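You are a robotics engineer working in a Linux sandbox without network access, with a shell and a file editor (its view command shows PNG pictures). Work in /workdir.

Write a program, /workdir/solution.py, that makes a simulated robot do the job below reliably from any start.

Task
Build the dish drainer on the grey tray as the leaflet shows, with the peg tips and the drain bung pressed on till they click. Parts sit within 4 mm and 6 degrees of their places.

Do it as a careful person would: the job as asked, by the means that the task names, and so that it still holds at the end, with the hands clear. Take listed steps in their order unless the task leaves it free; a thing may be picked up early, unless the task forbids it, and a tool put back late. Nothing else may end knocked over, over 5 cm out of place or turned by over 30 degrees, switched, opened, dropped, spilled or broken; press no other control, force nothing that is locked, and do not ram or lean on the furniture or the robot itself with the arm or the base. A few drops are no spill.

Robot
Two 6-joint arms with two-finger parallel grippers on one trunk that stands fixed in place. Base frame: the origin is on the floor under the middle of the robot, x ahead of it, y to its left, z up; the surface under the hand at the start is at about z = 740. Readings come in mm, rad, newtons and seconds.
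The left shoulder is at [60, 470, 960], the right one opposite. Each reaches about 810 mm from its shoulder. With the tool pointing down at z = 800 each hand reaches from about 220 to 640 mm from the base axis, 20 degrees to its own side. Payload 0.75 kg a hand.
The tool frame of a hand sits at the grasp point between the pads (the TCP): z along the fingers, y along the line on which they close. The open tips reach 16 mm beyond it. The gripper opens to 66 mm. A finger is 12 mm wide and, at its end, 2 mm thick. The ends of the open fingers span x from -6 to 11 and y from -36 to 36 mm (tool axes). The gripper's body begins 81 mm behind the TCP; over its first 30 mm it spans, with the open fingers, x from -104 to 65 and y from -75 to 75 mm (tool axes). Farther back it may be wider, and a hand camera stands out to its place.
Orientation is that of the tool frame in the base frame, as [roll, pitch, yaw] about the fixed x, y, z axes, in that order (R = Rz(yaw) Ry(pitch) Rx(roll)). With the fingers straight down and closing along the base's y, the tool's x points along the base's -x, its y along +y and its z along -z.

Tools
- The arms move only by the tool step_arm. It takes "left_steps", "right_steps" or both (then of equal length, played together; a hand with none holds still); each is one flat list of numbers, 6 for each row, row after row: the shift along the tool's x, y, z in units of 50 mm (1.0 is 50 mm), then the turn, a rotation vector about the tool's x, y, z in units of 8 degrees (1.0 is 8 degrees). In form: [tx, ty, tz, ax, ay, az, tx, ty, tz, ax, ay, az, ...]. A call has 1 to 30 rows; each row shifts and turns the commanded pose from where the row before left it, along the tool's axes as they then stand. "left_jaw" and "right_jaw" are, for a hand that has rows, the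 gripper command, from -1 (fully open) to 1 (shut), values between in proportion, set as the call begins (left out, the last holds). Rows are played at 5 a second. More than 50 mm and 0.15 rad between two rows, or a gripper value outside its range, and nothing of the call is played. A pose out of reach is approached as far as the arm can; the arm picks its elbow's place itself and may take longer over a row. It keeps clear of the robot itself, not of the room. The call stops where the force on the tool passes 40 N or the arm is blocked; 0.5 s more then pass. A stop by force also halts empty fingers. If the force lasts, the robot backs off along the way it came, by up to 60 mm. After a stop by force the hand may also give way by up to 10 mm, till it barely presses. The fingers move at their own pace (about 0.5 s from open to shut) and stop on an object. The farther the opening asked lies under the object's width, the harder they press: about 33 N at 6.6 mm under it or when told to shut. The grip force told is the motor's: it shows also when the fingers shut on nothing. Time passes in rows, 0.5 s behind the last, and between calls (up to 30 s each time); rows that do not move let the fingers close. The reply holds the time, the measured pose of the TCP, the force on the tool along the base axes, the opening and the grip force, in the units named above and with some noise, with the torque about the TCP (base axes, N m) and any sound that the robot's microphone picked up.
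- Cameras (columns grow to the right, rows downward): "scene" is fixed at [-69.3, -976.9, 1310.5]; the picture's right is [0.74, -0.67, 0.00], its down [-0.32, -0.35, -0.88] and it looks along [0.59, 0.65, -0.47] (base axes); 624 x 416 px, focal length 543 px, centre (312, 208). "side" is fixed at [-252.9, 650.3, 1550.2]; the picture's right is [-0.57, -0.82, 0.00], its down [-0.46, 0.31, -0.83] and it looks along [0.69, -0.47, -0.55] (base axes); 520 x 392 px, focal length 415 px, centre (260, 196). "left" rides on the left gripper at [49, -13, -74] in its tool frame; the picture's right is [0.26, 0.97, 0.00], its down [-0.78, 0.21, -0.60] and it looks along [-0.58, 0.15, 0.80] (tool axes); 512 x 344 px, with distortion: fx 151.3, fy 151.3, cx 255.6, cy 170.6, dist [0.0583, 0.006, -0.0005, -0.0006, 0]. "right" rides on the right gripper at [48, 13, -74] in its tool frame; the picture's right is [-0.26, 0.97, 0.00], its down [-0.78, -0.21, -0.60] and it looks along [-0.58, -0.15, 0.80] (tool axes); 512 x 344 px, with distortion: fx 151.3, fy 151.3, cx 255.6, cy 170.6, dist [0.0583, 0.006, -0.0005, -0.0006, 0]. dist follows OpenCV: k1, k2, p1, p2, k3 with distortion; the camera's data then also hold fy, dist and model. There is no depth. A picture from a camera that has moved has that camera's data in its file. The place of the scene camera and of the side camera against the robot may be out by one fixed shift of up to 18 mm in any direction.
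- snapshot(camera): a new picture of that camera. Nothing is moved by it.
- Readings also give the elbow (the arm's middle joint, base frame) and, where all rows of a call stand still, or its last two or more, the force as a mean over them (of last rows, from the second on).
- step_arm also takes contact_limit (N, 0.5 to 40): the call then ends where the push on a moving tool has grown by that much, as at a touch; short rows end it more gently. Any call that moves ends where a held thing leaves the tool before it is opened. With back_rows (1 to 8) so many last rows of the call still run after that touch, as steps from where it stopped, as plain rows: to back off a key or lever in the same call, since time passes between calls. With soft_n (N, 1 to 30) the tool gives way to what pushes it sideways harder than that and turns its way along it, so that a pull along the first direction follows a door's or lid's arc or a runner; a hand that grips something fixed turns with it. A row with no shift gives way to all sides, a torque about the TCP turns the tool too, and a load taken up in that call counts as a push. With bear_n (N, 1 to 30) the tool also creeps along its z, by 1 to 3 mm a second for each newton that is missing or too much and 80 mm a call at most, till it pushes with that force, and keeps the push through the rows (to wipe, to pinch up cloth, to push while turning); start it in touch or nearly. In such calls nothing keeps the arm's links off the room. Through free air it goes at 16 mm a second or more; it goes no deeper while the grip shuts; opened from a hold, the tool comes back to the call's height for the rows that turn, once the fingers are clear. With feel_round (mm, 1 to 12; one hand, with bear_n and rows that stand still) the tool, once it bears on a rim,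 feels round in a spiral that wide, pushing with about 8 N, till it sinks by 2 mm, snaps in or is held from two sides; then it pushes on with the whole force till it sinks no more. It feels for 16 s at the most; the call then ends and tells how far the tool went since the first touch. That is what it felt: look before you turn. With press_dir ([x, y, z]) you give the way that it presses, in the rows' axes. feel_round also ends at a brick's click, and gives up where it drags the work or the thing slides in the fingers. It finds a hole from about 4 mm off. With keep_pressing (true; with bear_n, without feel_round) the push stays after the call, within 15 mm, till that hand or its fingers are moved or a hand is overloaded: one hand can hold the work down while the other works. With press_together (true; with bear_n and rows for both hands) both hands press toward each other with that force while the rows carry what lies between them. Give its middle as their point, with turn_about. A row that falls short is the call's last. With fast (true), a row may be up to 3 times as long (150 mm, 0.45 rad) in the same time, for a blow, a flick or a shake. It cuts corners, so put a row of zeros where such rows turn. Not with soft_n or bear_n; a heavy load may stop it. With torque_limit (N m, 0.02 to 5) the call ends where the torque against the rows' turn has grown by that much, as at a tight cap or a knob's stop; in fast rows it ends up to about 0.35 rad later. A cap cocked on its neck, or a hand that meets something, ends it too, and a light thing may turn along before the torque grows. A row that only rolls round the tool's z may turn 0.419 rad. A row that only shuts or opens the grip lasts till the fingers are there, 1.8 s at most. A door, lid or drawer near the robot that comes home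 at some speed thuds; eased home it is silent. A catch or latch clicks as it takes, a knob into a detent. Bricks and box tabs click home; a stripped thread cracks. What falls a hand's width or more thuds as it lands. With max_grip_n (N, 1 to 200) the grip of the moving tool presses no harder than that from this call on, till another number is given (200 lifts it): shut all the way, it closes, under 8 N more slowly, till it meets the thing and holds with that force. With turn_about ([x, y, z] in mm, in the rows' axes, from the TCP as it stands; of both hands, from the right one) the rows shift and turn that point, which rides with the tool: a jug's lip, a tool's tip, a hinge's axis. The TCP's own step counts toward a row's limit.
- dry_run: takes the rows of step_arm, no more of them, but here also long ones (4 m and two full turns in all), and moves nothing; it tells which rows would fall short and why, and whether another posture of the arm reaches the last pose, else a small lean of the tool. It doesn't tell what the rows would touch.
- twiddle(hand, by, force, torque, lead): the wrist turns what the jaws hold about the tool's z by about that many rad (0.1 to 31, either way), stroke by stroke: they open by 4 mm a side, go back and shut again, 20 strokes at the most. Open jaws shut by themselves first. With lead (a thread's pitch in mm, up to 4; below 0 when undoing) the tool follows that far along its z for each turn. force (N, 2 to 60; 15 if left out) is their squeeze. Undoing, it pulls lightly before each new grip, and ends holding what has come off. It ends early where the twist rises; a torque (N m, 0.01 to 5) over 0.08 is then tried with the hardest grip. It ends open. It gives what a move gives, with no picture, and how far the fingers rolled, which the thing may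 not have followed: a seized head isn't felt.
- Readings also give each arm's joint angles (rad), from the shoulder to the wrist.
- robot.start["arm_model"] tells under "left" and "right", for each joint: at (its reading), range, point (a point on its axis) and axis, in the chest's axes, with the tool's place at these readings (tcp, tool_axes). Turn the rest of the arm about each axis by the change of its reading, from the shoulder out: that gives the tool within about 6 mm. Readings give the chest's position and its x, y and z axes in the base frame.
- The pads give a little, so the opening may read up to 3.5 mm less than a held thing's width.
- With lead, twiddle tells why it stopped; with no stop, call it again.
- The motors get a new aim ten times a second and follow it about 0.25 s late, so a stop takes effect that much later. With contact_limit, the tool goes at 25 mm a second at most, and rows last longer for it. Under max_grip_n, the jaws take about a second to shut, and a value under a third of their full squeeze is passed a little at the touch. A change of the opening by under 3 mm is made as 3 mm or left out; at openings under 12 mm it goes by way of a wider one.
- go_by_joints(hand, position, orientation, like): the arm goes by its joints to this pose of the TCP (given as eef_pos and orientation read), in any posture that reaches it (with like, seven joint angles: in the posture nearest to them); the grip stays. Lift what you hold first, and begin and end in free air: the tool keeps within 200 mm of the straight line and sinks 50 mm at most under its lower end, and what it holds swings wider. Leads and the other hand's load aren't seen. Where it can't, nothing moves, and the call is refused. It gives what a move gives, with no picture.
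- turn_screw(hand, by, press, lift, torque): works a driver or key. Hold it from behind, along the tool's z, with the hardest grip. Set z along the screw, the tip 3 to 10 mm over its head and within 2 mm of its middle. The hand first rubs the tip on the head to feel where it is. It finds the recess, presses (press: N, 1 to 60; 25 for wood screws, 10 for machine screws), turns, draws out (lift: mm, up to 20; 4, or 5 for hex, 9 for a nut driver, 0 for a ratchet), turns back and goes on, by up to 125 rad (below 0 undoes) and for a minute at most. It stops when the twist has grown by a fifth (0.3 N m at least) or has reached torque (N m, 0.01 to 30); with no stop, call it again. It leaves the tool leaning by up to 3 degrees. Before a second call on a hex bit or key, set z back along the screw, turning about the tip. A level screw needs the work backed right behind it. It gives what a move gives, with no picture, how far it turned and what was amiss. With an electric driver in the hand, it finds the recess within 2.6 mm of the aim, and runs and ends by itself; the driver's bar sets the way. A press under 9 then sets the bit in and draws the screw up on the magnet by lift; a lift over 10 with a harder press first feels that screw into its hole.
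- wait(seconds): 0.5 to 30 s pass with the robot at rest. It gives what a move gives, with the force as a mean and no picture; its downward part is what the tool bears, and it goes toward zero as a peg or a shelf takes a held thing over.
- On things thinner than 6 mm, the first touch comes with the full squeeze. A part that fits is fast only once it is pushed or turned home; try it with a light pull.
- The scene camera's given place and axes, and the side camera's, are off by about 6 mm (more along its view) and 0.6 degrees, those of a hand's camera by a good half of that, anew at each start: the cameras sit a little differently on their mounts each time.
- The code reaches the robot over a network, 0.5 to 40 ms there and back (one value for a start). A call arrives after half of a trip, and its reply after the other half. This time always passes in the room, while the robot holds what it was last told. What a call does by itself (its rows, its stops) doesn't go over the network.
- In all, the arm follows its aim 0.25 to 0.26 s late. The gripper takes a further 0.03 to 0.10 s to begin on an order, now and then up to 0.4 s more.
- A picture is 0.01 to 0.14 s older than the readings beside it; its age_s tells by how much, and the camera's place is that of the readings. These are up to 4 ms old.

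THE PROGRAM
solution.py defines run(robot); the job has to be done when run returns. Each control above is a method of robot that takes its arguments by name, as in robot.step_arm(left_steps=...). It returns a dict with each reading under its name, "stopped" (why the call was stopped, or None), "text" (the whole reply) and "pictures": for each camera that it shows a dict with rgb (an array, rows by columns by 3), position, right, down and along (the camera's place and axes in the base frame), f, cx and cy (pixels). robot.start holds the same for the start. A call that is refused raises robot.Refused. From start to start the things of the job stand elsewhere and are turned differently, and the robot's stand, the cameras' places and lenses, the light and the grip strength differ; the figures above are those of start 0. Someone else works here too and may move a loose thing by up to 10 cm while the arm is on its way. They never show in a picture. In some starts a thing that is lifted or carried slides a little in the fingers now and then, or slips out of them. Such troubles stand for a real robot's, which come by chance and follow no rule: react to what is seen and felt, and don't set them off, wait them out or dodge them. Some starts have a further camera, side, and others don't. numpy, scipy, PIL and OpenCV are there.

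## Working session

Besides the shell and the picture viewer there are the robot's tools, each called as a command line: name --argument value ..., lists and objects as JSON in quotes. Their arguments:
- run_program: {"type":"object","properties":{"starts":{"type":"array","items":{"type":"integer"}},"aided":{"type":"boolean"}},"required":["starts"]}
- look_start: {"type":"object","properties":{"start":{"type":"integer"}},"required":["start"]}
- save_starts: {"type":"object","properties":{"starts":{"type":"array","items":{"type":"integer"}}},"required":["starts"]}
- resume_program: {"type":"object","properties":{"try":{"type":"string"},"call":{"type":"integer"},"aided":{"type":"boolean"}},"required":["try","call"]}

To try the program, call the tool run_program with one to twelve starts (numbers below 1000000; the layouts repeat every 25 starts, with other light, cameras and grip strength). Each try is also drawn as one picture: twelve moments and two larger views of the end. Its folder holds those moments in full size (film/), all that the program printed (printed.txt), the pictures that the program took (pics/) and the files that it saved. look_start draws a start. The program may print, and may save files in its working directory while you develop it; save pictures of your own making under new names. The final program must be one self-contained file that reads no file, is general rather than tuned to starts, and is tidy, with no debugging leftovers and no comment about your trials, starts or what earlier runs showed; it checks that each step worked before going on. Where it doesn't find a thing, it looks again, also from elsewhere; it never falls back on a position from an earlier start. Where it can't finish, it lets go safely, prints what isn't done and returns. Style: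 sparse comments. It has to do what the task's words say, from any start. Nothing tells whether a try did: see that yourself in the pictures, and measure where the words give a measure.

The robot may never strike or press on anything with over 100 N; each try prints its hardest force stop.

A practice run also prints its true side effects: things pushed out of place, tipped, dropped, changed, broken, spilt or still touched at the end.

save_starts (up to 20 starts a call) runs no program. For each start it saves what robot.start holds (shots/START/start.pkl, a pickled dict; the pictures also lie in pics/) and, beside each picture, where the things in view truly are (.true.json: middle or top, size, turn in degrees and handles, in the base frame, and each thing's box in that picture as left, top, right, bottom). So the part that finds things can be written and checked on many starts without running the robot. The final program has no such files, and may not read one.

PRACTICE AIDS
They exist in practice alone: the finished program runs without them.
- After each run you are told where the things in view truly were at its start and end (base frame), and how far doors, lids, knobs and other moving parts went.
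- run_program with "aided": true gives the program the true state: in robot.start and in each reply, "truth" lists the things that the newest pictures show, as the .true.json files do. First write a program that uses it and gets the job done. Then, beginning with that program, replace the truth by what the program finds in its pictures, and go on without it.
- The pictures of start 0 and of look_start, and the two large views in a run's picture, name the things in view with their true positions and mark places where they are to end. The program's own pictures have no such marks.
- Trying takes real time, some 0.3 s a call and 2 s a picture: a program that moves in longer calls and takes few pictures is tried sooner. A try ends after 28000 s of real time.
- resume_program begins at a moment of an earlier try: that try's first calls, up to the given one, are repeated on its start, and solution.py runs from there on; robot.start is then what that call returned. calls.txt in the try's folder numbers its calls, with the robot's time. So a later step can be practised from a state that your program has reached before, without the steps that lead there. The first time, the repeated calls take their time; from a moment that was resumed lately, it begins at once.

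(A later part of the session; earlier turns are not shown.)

View /workdir/dev/v/a.png

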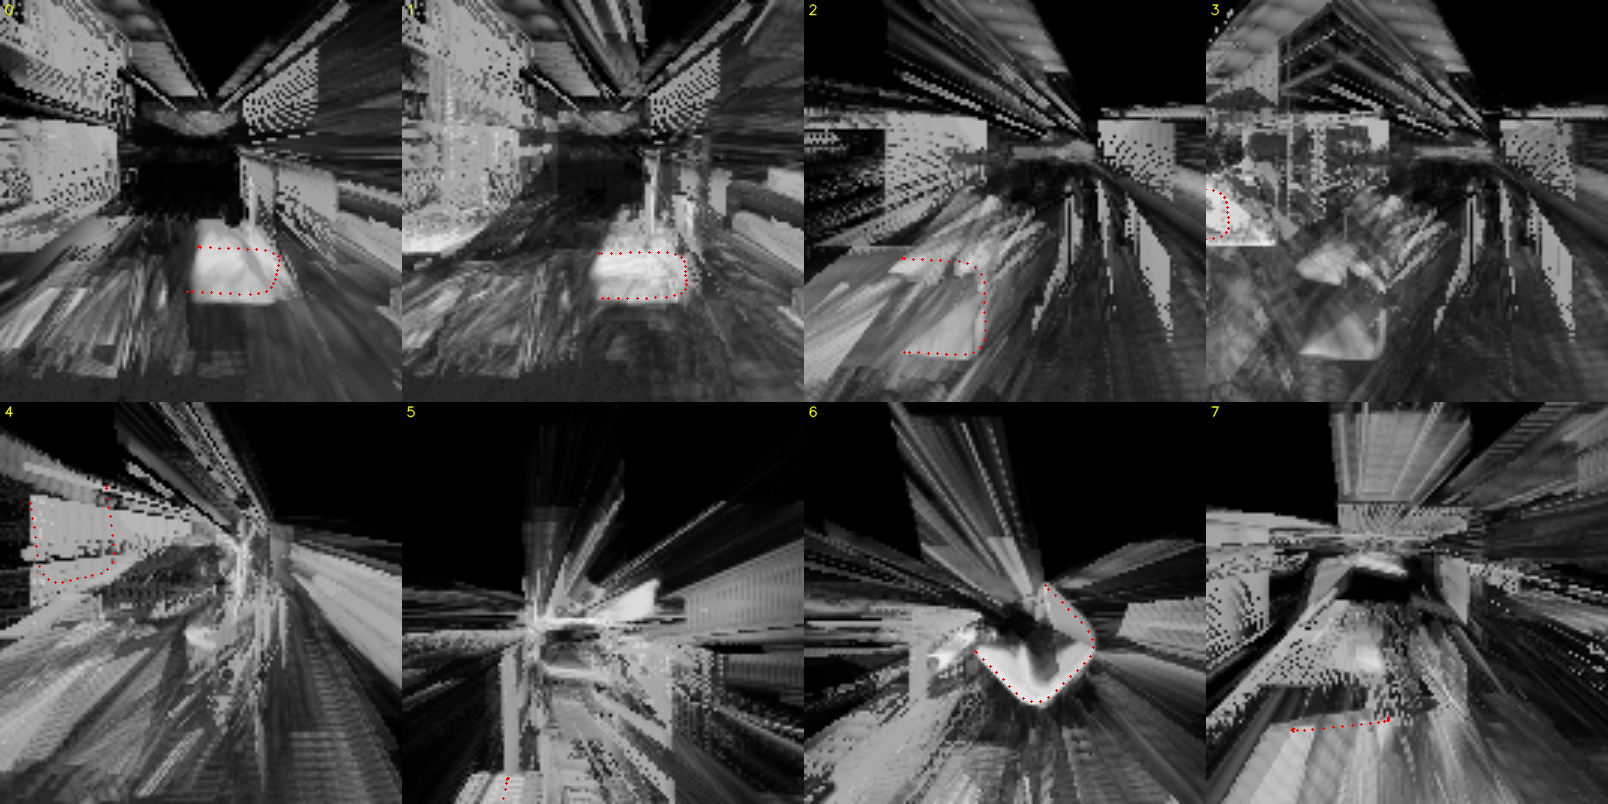

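```bash
cd /workdir; wc -l dev/src/*; cat dev/r1.py
```

```text
    84 dev/src/a_math.py
   244 dev/src/b_shapes.py
   394 dev/src/c_vision.py
    80 dev/src/d_links.py
   102 dev/src/e_find.py
   175 dev/src/f_arm.py
    31 dev/src/g_solid.py
   227 dev/src/h_world.py
   354 dev/src/i_plan.py
   245 dev/src/j_moves.py
   481 dev/src/k_job.py
  2417 total
from redo import *
os.chdir('/workdir')
def ridges(view, half):
    """From 0 to 1 at each pixel: how much it is like the middle of a line of that half width."""
    soft = cv2.GaussianBlur(np.log(smoothed(view) + 40) @ CHROMA.astype(np.float32), (0, 0), 0.4 * half)
    grid = np.float32(np.dstack(np.meshgrid(*map(np.arange, soft.shape[1::-1]))))
    def at(image, shift): return cv2.remap(image, grid + np.float32(shift), None, cv2.INTER_LINEAR, borderMode=cv2.BORDER_REPLICATE)
    best = 0
    for way in about(2, np.arange(8) * np.pi / 8)[:, :2, :2].transpose(0,2,1):
        a, b = (soft - at(soft, side * (1.3*half + 1) * way[0]) for side in (1, -1))
        ridge = np.sqrt(np.maximum(dot(a, b), 0))
        best = np.maximum(best, np.minimum(at(ridge, way[1] * (half+1)), at(ridge, -way[1] * (half+1)))/2+ridge/2)
    return best ** 2 / (best ** 2 + K ** 2)
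K=.07
class Lines:
    def __init__(s, views, low, high, radius, others, cell=3):
        s.low, s.cell = low, cell
        grid = np.moveaxis(np.mgrid[low[0]:high[0]:cell, low[1]:high[1]:cell, low[2]:high[2]:cell], 0, -1).astype(np.float32)
        points = grid.reshape(len(grid), -1, 3)
        total, weights = np.zeros((2,) + points.shape[:2], np.float32)
        for view in views:
            seen = carry(inv(view.camera.T).astype(np.float32), points)
            pixels, half = view.project(seen).astype(np.float32), radius * view.focal[0] / np.maximum(seen[..., 2], 1)
            weight = cv2.remap(view.clear, pixels, None, cv2.INTER_NEAREST) * (seen[..., 2] > 40) * np.minimum(half / 2, 1) ** 2
            for size in (1.2, 2.1, 3.7, 6.4):
                total += weight * np.maximum(1 - np.abs(np.log(half.clip(1.2, 6.4) / size)) / 0.56, 0) * cv2.remap(ridges(view, size), pixels, None, cv2.INTER_LINEAR) ** P
            weights += weight
        s.field = ((total / (weights + W0)) ** (1/P)).reshape(grid.shape[:3]).astype(np.float32)
        bright = s.field > 0.15
        s.field[bright] *= others.distance(grid[bright]).clip(0, 4) / 4 
        s.grid = grid
    def seek(s, kind, count, random):
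        from scipy import ndimage
        line = SHAPES[kind].probes[SHAPES[kind].probes[:, 3] > 0][::2, :3].astype(np.float32); line0=line.mean(0); line = line - line0
        def score(T, field):
            cells = ((carry(np.float32(T), line) - s.low) / s.cell + .5).astype(int).clip(0, np.array(field.shape) - 1)
            return field[cells[..., 0], cells[..., 1], cells[..., 2]].mean(-1)
        wide = ndimage.gaussian_filter(ndimage.maximum_filter(s.field, 3), 1)
        share = s.field.ravel().astype(float) ** 6
        n=300000
        T = pose(turn=Rotation.random(n, random_state=random).as_rotvec())
        T[:, :3, 3] = s.grid.reshape(-1, 3)[random.choice(len(share), n, p=share / share.sum())] - dot(T[:, :3, :3], line[random.integers(len(line), size=n)][:, None])
        T = T[np.argsort(-score(T, wide))[:4000]]
        for field, step, keep in ((wide, 5, 2000), (wide, 2.5, 1000), (s.field, 2, 500), (s.field, 1, 500)):
            values = score(T, field)
            for _ in range(25):
                moves = random.normal(size=(2, len(T), 3)) * step * random.random((len(T), 1))
                tried = T @ pose(moves[0], moves[1] / 40)
                new = score(tried, field)
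                T[new > values], values = tried[new > values], np.maximum(new, values)
            order = np.argsort(-values)[:keep]; T, values = T[order], values[order]
        found = []
        for v, t in zip(values, T):
            if len(found) < count and all(np.sort(norm(carry(t, line)[:, None] - carry(o@pose(line0), line)).min(1))[-4] > 8 for _, o in found): found.append((v, t @ pose(-line0)))
        return found
P=.5; W0=.3
def views2(run,ns,w):
    L=load(run)[2]; out=[]
    for n in ns:
        pic,hand,st,_=L[n]; mat=[T for k,T,_,_ in st['things'] if k=='mat'][0]; C=w.mat.T@inv(mat)
        v=View(decode(pic),Fixture(w.mat,C@st['arms'][hand]['camera'])); v.size=np.array([512,344]); i=0 if hand=='left' else 2
        v.fingers=[SimpleNamespace(kind=k,T=C@T,margin=1.5,shape=SHAPES[k]) for k,T,_,_ in st['things'][i:i+2]]; out.append(w.freeze(v))
    return out
def setup(run,n,i,ns,n0=None):
    w=world_at(run,n); w.handled={'hoop','peg'}; t=w.things[i]; t.lost=True
    for arm in w.arms: arm.held=None
    t.attach(w.mat,inv(w.mat.T)@t.T,[1]*6)
    return w,t,views2(run,ns,w)
CASES=[('runs/019_start219',449,9,[445,447,449],(563,201)),('runs/019_start219',449,9,[445,447,449,491,493,495],(563,201)),
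 ('runs/019_start223',303,8,[299,301,303],(560,100)),('runs/019_start223',303,8,[299,301,303,310,312,333],(560,100)),
 ('runs/016_start153',358,9,[354,356,358],(537,68)),('runs/016_start163',824,11,[820,822,824],(260,-200)),('runs/016_start168',496,11,[492,494,496],(333,6)),
 ('runs/017_start196',266,7,[262,264,266],(453,-64))]
if __name__=='__main__':
    ims=[]
    for run,n,i,ns,p in CASES:
        w,t,V=setup(run,n,i,ns); t0=time.time(); z=w.mat.T[2,3]
        others=Solid(w.known([t])+[placed('room',w.mat.T)]+[placed('rim',w.tray.T)])
        m=Lines(V,np.r_[np.subtract(p,200),z-10],np.r_[np.add(p,200),z+130],3,others); t1=time.time()
        F=m.seek('hoop',5,w.random); t2=time.time()
        print(run,len(V),f'{t1-t0:.0f}+{t2-t1:.0f}s')
        im=cv2.cvtColor((m.field.max(2)*300).clip(0,255).astype(np.uint8),cv2.COLOR_GRAY2RGB); im=cv2.resize(im,None,fx=3,fy=3)
        for k,(v,T) in enumerate(F):
            q=w.judge(t,V,T,.04); print(f'   {v:.2f} j{q:.2f}',carry(T,t.shape.middle).round(),T[:3,2],T[:3,0])
            if k==0:
                for u in carry(T,t.shape.probes[::2,:3]): cv2.circle(im,(int(u[1]-m.low[1]+1),int(u[0]-m.low[0]+1)),1,(255,0,0),-1)
        ims.append(im)
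    sheet(ims,4,'dev/v/a.png')
```

```bash
cd /workdir; cat dev/src/h_world.py dev/src/e_find.py
```

```text
DOWN = pose(turn=EY * np.pi)
LOOSE = {'cup': 1, 'strainer': 1, 'peg rail': 1, 'hoop rail': 2, 'tip': 3, 'bung': 1}
SEARCH_LOW, SEARCH_HIGH = np.array([-360, -860]), np.array([190, 230])


def hand_pose(place, yaw=0, lean=0, toward=0):
    """The tool pointing down, turned by yaw and then leaning its tip toward a bearing; in degrees."""
    axis = np.array([np.sin(toward * DEG), -np.cos(toward * DEG), 0])
    return pose(place, axis * lean * DEG) @ pose(turn=EZ * yaw * DEG) @ DOWN


def middle(thing):
    return carry(thing.T, thing.shape.middle)


def may_roll(thing):
    return thing.kind in ROUND and abs(thing.T[2, 2]) < 0.5


def spine(kind):
    """Points well inside a thing."""
    if kind == 'hoop':
        return np.array([(0, 0, HOOP_TOP)] + [(x, 0, z) for x in (-HOOP_HALF, HOOP_HALF) for z in (28, 45, 62)])
    return SHAPES[kind].middle + np.linspace(-70, 70, 5)[:, None] * EX * ('rail' in kind)


def clearance(others, kind, T):
    """How far the inside of a thing at that pose is from the others; a hoop's wire may cross something at one point."""
    return np.sort(others.distance(carry(T, spine(kind))))[int(kind == 'hoop')]


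def held_up(others, kind, T, slack=0):
    """If a slender thing touches something else with more than its foot."""
    probes = SHAPES[kind].probes[SHAPES[kind].probes[:, 2] > 17]
    return (others.distance(carry(T, probes[:, :3])) - probes[:, 3] - probes[:, 2] / 14).min() < slack


def inside(T, points, low, high):
    """How far inside a rectangle of a level frame the points lie."""
    local = (points[..., :2] - T[:2, 3]) @ T[:2, :2]
    return np.minimum(local - low, high - local).min(-1)


class World(Chart):
    """The map of the robot, the bench and the parts."""

    def __init__(self, robot):
        super().__init__()
        self.robot, self.arms, self.sockets, self.handled, self.clicks = robot, [], [], set(), 0
        self.left, self.right = self.arms = [Arm(self, hand) for hand in ('left', 'right')]
        self.mat = Thing(self, 'mat', None, pose(), np.ones(6))
        self.holder = Thing(self, 'holder', self.mat, pose(), [0.7, 0.7, 0.1, 0.0005, 0.0005, 0.003])
        for kind, slots in (('hoop', HOOP_SLOTS), ('peg', PEG_SLOTS)):
            for T in slots:
                Thing(self, kind, self.holder, T, [0.5, 0.5, 0.2, 0.01, 0.01, 0.005])
                self.sockets.append((kind, self.holder, T))
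        self.tray = self.tray_place = None

    def picture(self, camera):
        return self.robot.snapshot(camera=camera)['pictures'][camera]

    def call(self, tool, **arguments):
        reply = getattr(self.robot, tool)(**arguments)
        self.clicks += 'snap' in reply['text']
        for arm in self.arms:
            arm.read(reply)
        return reply

    def fit(self, view, things, *arguments, **options):
        """A rail's edges also match when it is rolled over or a hole out, so holes that should not be there count against it."""
        super().fit(view, things, *arguments, **options)
        for rail in [t for t in things if len(t.shape.blanks) and t.shown and t.parent is not self.tray]:
            rail.match *= 0.45 if view.blots(rail, self.known([rail])) else 1

    def other(self, arm):
        return self.left if arm is self.right else self.right

    def parts(self, kind):
        return [thing for thing in self.things if thing.kind == kind]

    def family(self, things):
        """The things and all that rests on them."""
        carried = [t for t in self.things if t.parent in things and t not in things and not t.lost]
        return self.family(list(things) + carried) if carried else list(things)

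    def known(self, without=()):
        """The loose things whose places are known."""
        found = self.family([self.mat] + [arm.held for arm in self.arms if arm.held])
        return [t for t in found[1:] if t not in without]

    def on_mat(self, points):
        return inside(self.mat.T, points, MAT_LOW, MAT_HIGH)

    def over_tray(self, points):
        return inside(self.tray.T, points, -TRAY_HALF, TRAY_HALF) > 0

    def find_bench(self, camera):
        """Places the mat and the packing block roughly, by a fixed camera."""
        picture = self.picture(camera)
        view = View(picture, SimpleNamespace(T=camera_pose(picture)))
        T = Mosaic([view], (100, -950), (850, 550), 5).seek('bench', *RESTS['bench'][0], MAT_Z, 1)[0][1]
        self.mat.attach(None, T, [15, 15, 1, 0.0005, 0.0005, 0.015])

    def freeze(self, view):
        """A view to seek things in: what the known things explain is left out."""
        shown = self.visible(view, [self.mat] + self.known())
        return view.frozen(self.mat, np.vstack([view.trace(marks, inv(view.camera.T) @ t.T)[1] for t, marks in shown.items()]))

    def calibrate(self, arm, views, things):
        """Learns an arm's errors from pictures it has taken, and returns those that agree with the map, frozen."""
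        now, agreed = arm.reading, []
        for view in views:
            arm.turn_to(view.reading)
            if self.register(view, things):
                agreed.append(view)
        frozen = []
        for view in agreed:
            arm.turn_to(view.reading)
            self.fit(view, things, spreads=(1.5, 1, 1), keep=False)
            frozen.append(self.freeze(view))
        arm.turn_to(now)
        return frozen

    def find_mount(self, arm, views):
        """Places the hand camera by the fingers, which stay sharp in the mean of its pictures."""
        view = copy.copy(views[0])
        view.rgb = sum(v.rgb / len(views) for v in views)
        return self.register(view, arm.fingers, good=1, least=0.55, tries=4)

    def best_views(self, thing, views, T, count):
        """The views that show most of a thing at that pose, and how much of it each would show."""
        shown = [2 * view.trace(thing.shape.marks[::2], inv(view.camera.T) @ T)[3].sum() for view in views]
        return {views[i]: shown[i] for i in np.argsort(shown)[::-1][:count] if shown[i] > 4}

    def judge(self, thing, views, T, tilt=0, parent=None):
        """Fits a thing near a guessed pose, and tells how well it matches."""
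        sigma = [2.5, 2.5, 0.3, 0.001, 0.001, 0.03] + np.array([7, 7, 22, 1, 1, 0.3]) * tilt
        back = inv((parent or self.mat).T)
        thing.attach(parent or self.mat, back @ T, sigma, carry(back @ T, thing.shape.middle))
        results, views = [], self.best_views(thing, views, T, 4)
        for view in views:
            moved = self.search(view, [thing], 700) if tilt and not results else None
            self.fit(view, [thing], moved, (3, 2, 1.5, 1))
            results.append(copy.copy(thing))
        dark = np.mean([view.darkness(thing) for view in views]) if thing.kind == 'bung' and views else 1
        return quality(results) * min(sum(result.shown for result in results) / (0.5 * sum(views.values()) + 1e-6), 1) * (0.4 + 0.6 * dark)

    def guesses(self, kind, mosaic, others, propped=False):
        """Poses in which the mosaic may show a thing of that kind, the likeliest first, with a doubt for each."""
        if (kind, propped) not in mosaic.guesses:
            mosaic.guesses[kind, propped] = [
                [(score, 0.08 * (number > 0 or propped) + 0.04 * (height > 0), self.top_outward(kind, T))
                 for score, T in mosaic.seek(kind, rest, span, self.mat.T[2, 3] + height, 10, allowed) if score > 0]
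                for number, (rest, span) in enumerate((PROPPED if propped else RESTS)[kind]) for height, allowed in self.floors(kind, mosaic.grid)]
        ranked = []
        for peaks in mosaic.guesses[kind, propped]:
            free = [peak for peak in peaks if clearance(others, kind, peak[2]) > 2 - 2 * propped
                    and (not propped or held_up(others, kind, peak[2], 4))]
            ranked += [(0.03 * rank + doubt * (1 + ('rail' in kind)) - score, doubt, T) for rank, (score, doubt, T) in enumerate(free)]
        return [entry[1:] for entry in sorted(ranked, key=lambda entry: entry[0])]

    def floors(self, kind, grid):
        """The heights at which things can lie, and where."""
        on_table = (inside(self.mat.T, grid, (-305, -1200), (600, 1200)) > 0) & (kind not in ('tray', 'holder'))
        floors = [(0, self.on_mat(grid) > -15), (TABLE_Z - MAT_Z, on_table & (self.on_mat(grid) < 25))]
        if kind in self.handled:
            on_tray = self.over_tray(grid)
            floors += [(FLOOR, on_tray), (HOLDER_Z, inside(self.holder.T, grid, HOLDER_LOW, HOLDER_HIGH) > 0), (FLOOR + 22, on_tray)]
        return [(height, allowed) for height, allowed in floors if allowed.any()]

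    def top_outward(self, kind, T):
        """A rail on its side is taken to have rolled off the mat."""
        flipped = 'rail' in kind and np.diff(self.on_mat(carry(T, np.outer([-20, 40], EZ))))[0] > 1
        return T @ spin(EX * np.pi, SHAPES[kind].middle) if flipped and T[2, 2] < 0.5 else T

    def postures(self, thing, views, T):
        """Out of all the ways a round thing can lean, the likeliest at the place of pose T, with a doubt for each."""
        point, views = carry(T, thing.shape.middle), self.best_views(thing, views, T, 3)
        shifts = np.mgrid[-6:7, -6:7, :1].reshape(3, -1).T * (1.2 + thing.shape.size / 30)
        found = []
        for (height, _), (rest, doubt) in itertools.product(self.floors(thing.kind, point[None]), LEANS[thing.kind]) if views else ():
            T = pose((*point[:2], self.mat.T[2, 3] + height)) @ rest
            votes, shown = map(sum, zip(*(view.votes(thing.kind, T, shifts, 1.6) for view in views)))
            found.append((votes.max() / (shown + 3) - doubt / 2, doubt, pose(shifts[votes.argmax()]) @ T))
        chosen = []
        for _, doubt, T in sorted(found, key=lambda entry: -entry[0]):
            if len(chosen) < 7 and all(T[:3, 2] @ other[:3, 2] < 0.95 or norm(T[:3, 3] - other[:3, 3]) > 7 for _, other in chosen):
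                chosen.append((doubt, T))
        return chosen

    def find(self, thing, mosaic, enough=0.8):
        """Seeks a lost thing in all the ways it can lie, and leaves it where it matches best; returns how well."""
        known, results = self.known(self.family([thing])), []
        others = Solid(known + [placed('room', self.mat.T)] + [placed('rim', t.T) for t in known if t is self.tray])

        def weigh(doubt, T, tilt=0, parent=None):
            by_leaflet = thing.kind in SNAPPING and carry(inv(self.mat.T), T[:3, 3])[0] > 85
            score = self.judge(thing, mosaic.views, T, tilt, parent) - doubt - 0.2 * by_leaflet
            afloat = thing.kind in PROPPED and tilt > 0.1 and not held_up(others, thing.kind, thing.T)
            free = parent or clearance(others, thing.kind, thing.T) > 0 and not afloat
            results.append((score * bool(free), thing.T, self.save()))

        def best():
            return max(results, key=lambda result: result[0])

        weigh(0, thing.T, 0.01, None if thing.parent is self.mat else thing.parent)
        for T in [owner.T @ local for kind, owner, local in self.sockets if kind == thing.kind]:
            if clearance(others, thing.kind, T) > 0:
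                weigh(0.05, T, 0.03)
        for i, guess in enumerate(self.guesses(thing.kind, mosaic, others)[:10]):
            if i < 3 or best()[0] < 0.9:
                weigh(*guess)
        for guess in self.guesses(thing.kind, mosaic, others, True)[:40] if thing.kind in PROPPED and best()[0] < 0.9 else ():
            weigh(*guess, 0.12)
        places = []
        for _, T, _ in sorted(results, key=lambda result: -result[0]) if thing.kind not in ('tray', 'holder') else ():
            if len(places) < 3 and all(norm(carry(T, thing.shape.middle) - carry(other, thing.shape.middle)) > 15 for other in places):
                places.append(T)
                if best()[0] < 0.95:
                    weigh(0.04 + 0.06 * (thing.kind not in ROUND) + 0.06 * (T[2, 2] < 0.8), T, 0.2)
        for T in places:
            for doubt, leaning in self.postures(thing, mosaic.views, T) if thing.kind in ROUND and best()[0] < enough else ():
                weigh(doubt, leaning, 0.08)
            enough = min(enough, 0.8)
        self.restore(best()[2])
        thing.loosen([1, 1, 0, 0, 0, 0.01])
        return best()[0]
def lying(kind, turn):
    """The pose in which a thing, turned so, touches a surface at height 0."""
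    T = pose(turn=turn)
    marks, probes = moved_marks(SHAPES[kind].marks, T), SHAPES[kind].probes
    lowest = min(marks[:, 2].min(), (carry(T, probes[:, :3])[:, 2] - probes[:, 3]).min())
    middle = (marks[:, :3].min(0) + marks[:, :3].max(0)) / 2
    return pose((-middle[0], -middle[1], -lowest)) @ T


RESTS = {kind: [(lying(kind, EX * tilt * DEG), span) for tilt, span in ways] for kind, ways in {
    'tray': [(0, FULL)], 'hoop rail': [(0, np.pi), (90, np.pi)], 'peg rail': [(0, np.pi), (90, np.pi)],
    'hoop': [(90, FULL)], 'peg': [(90, np.pi)], 'tip': [(0, 0), (180, 0), (90, FULL)], 'bung': [(0, 0), (180, 0), (90, FULL)],
    'cup': [(0, 0), (90, FULL)], 'strainer': [(0, 0), (100.5, FULL)]}.items()}
RESTS.update(bench=[(pose(), 30 * DEG)], holder=[(lying('holder', 0 * EX), 90 * DEG)])
PROPPED = {'hoop': [(lying('hoop', EX * tilt * DEG), FULL) for tilt in (12, 22, 30, 38, 45, 52, 58, 64, 70, 76, 83)],
           'peg': [(lying('peg', EX * tilt * DEG), FULL) for tilt in (62, 68, 74, 80, 85)]}
SNAPPING = ('tip', 'bung')
ROUND = SNAPPING + ('cup', 'strainer')
LEANS = {kind: [(pose(turn=EZ * yaw) @ lying(kind, EX * tilt * DEG), 0.04 * (tilt > 0) + 0.2 * (tilt > 120 and kind not in SNAPPING))
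                for tilt in range(0, 181, 15) for yaw in np.linspace(0, FULL, int(23 * np.sin(tilt * DEG)) + 1, endpoint=False)]
         for kind in ROUND}
UNSEEN = 30
CHROMA = (np.eye(3) - 1 / 3) * np.sqrt(2) + 1 / (3 * np.sqrt(3))


def from_above(kind, rest, count):
    """Some of the edges that a thing at rest shows from above: points, outward bearings and tints."""
    marks, eye = SHAPES[kind].marks, np.array([1.0, 2, 1e4])
    points, along, tint, facing = outline(moved_marks(marks, rest), eye, EZ)
    shown = (facing > 0) & (np.abs(along[:, 2]) < 0.5) & ~hidden(eye, points, [placed(kind, rest, -0.3)])
    ways = (shown * np.sqrt(marks[:, 13]))[:, None] * along[:, :2] ** 2
    share = np.cumsum(ways @ ways.sum(0) ** -0.5)
    pick = np.searchsorted(share, (np.arange(count) + 0.5) / count * share[-1])
    return points[pick], np.arctan2(-along[pick, 0], along[pick, 1]), np.where('rail' in kind, BRIGHT, tint[pick])


class Mosaic:
    """The edges of some frozen views, laid on level planes, in which things are sought."""

    def __init__(self, views, low, high, cell=2.5):
        self.views, self.cell, self.layers, self.guesses = views, cell, {}, {}
        self.grid = np.moveaxis(np.mgrid[low[0]:high[0]:cell, low[1]:high[1]:cell], 0, -1).astype(np.float32)

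    def layer(self, z):
        """At each cell: the edges' mean doubled direction, their mean change of colour, and if it was seen."""
        if z not in self.layers:
            points = np.dstack([self.grid, np.full(self.grid.shape[:2], z, np.float32)])
            total, weights = np.zeros(points.shape[:2] + (14,), np.float32), np.zeros(points.shape[:2], np.float32)
            for view in self.views:
                seen = carry(inv(view.camera.T).astype(np.float32), points)
                pixels = view.project(seen).astype(np.float32)
                weight = cv2.remap(view.clear, pixels, None, cv2.INTER_NEAREST) * (seen[..., 2] > 20)
                if not weight.any():
                    continue
                weight = weight / (dot(seen, seen) / (view.focal[0] * (view.camera.T[2, 3] - z)) + 1) ** 3
                flat = cv2.remap(np.log(smoothed(view) + 40) @ CHROMA.astype(np.float32), pixels, None, cv2.INTER_LINEAR)
                flat = cv2.GaussianBlur(flat, (0, 0), 0.6)
                gx, gy = (cv2.Sobel(flat, cv2.CV_32F, i, 1 - i, scale=1 / 8) for i in (0, 1))
                xx, yy = dot(gx, gx)[..., None], dot(gy, gy)[..., None]
                faint, bold = (1 / np.sqrt(xx + yy + floor ** 2) for floor in (0.03, 0.2))
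                total += np.dstack([(xx - yy) * faint ** 2, 2 * dot(gx, gy)[..., None] * faint ** 2,
                                    gx * faint, gy * faint, gx * bold, gy * bold]) * weight[..., None]
                weights += weight
            self.layers[z] = np.moveaxis(total * 127 / (weights[..., None] + 1e-9), -1, 0).round().astype(np.int8, order='C'), weights > 0
        return self.layers[z]

    def response(self, z, bearing, tint):
        """From 0 to 255 at each cell: how much it is like an edge with that outward bearing and tint."""
        fields, seen = self.layer(z)

        def mixed(first, weights):
            return sum(field * np.float32(weight / 127) for field, weight in zip(fields[first:], weights))

        strength = np.maximum(mixed(0, [np.cos(2 * bearing), np.sin(2 * bearing)]), 0)
        agrees = mixed(8 if tint == RED else 2, -np.outer([np.cos(bearing), np.sin(bearing)], unit(TINTS[tint] @ CHROMA)).ravel())
        strength = agrees if tint == RED else strength * (0.8 if tint == ANY else np.clip(0.55 + 1.5 * agrees, 0.1, 1))
        return np.where(seen, np.uint8(strength.clip(0, 1) * 255), np.uint8(UNSEEN))

    def seek(self, kind, rest, span, floor, count, allowed=1):
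        """The likeliest poses of a thing that lies so on a surface at that height, with their scores."""
        points, bearings, tints = from_above(kind, rest, 120 if kind in ('tray', 'bench') else 56)
        radius = norm(points[:, :2]).max()
        pad, (rows, columns) = int(radius / self.cell) + 2, self.grid.shape[:2]
        heights = np.round((points[:, 2] + floor) / 4) * 4
        best, best_yaw, maps = np.zeros((rows, columns), np.float32), np.zeros((rows, columns), np.float32), {}
        for yaw in np.linspace(-span / 2, span / 2, int(span * radius / self.cell / 1.3) + 1, endpoint=False):
            cells = np.round(carry(pose(turn=EZ * yaw), points)[:, :2] / self.cell).astype(int) + pad
            total = np.zeros((rows, columns), np.uint16)
            for (i, j), z, sector, tint in zip(cells, heights, np.round((bearings + yaw) / FULL * 24) % 24, tints):
                if (z, sector, tint) not in maps:
                    maps[z, sector, tint] = np.pad(self.response(z, sector * FULL / 24, tint), pad, constant_values=UNSEEN)
                total += maps[z, sector, tint][i:i + rows, j:j + columns]
            best_yaw[total > best] = yaw
            np.maximum(best, total, out=best)
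        best *= allowed / np.float32(255 * len(points))
        found = []
        for _ in range(count):
            i, j = np.unravel_index(best.argmax(), best.shape)
            found.append((best[i, j], pose((*self.grid[i, j], floor), EZ * best_yaw[i, j]) @ rest))
            near = (self.grid - self.grid[i, j]) @ about(2, best_yaw[i, j])[:2, :2]
            best[(np.abs(near) < np.maximum(np.abs(points[:, :2]).max(0) * 0.6, 12)).all(-1)] = 0
        return found
```

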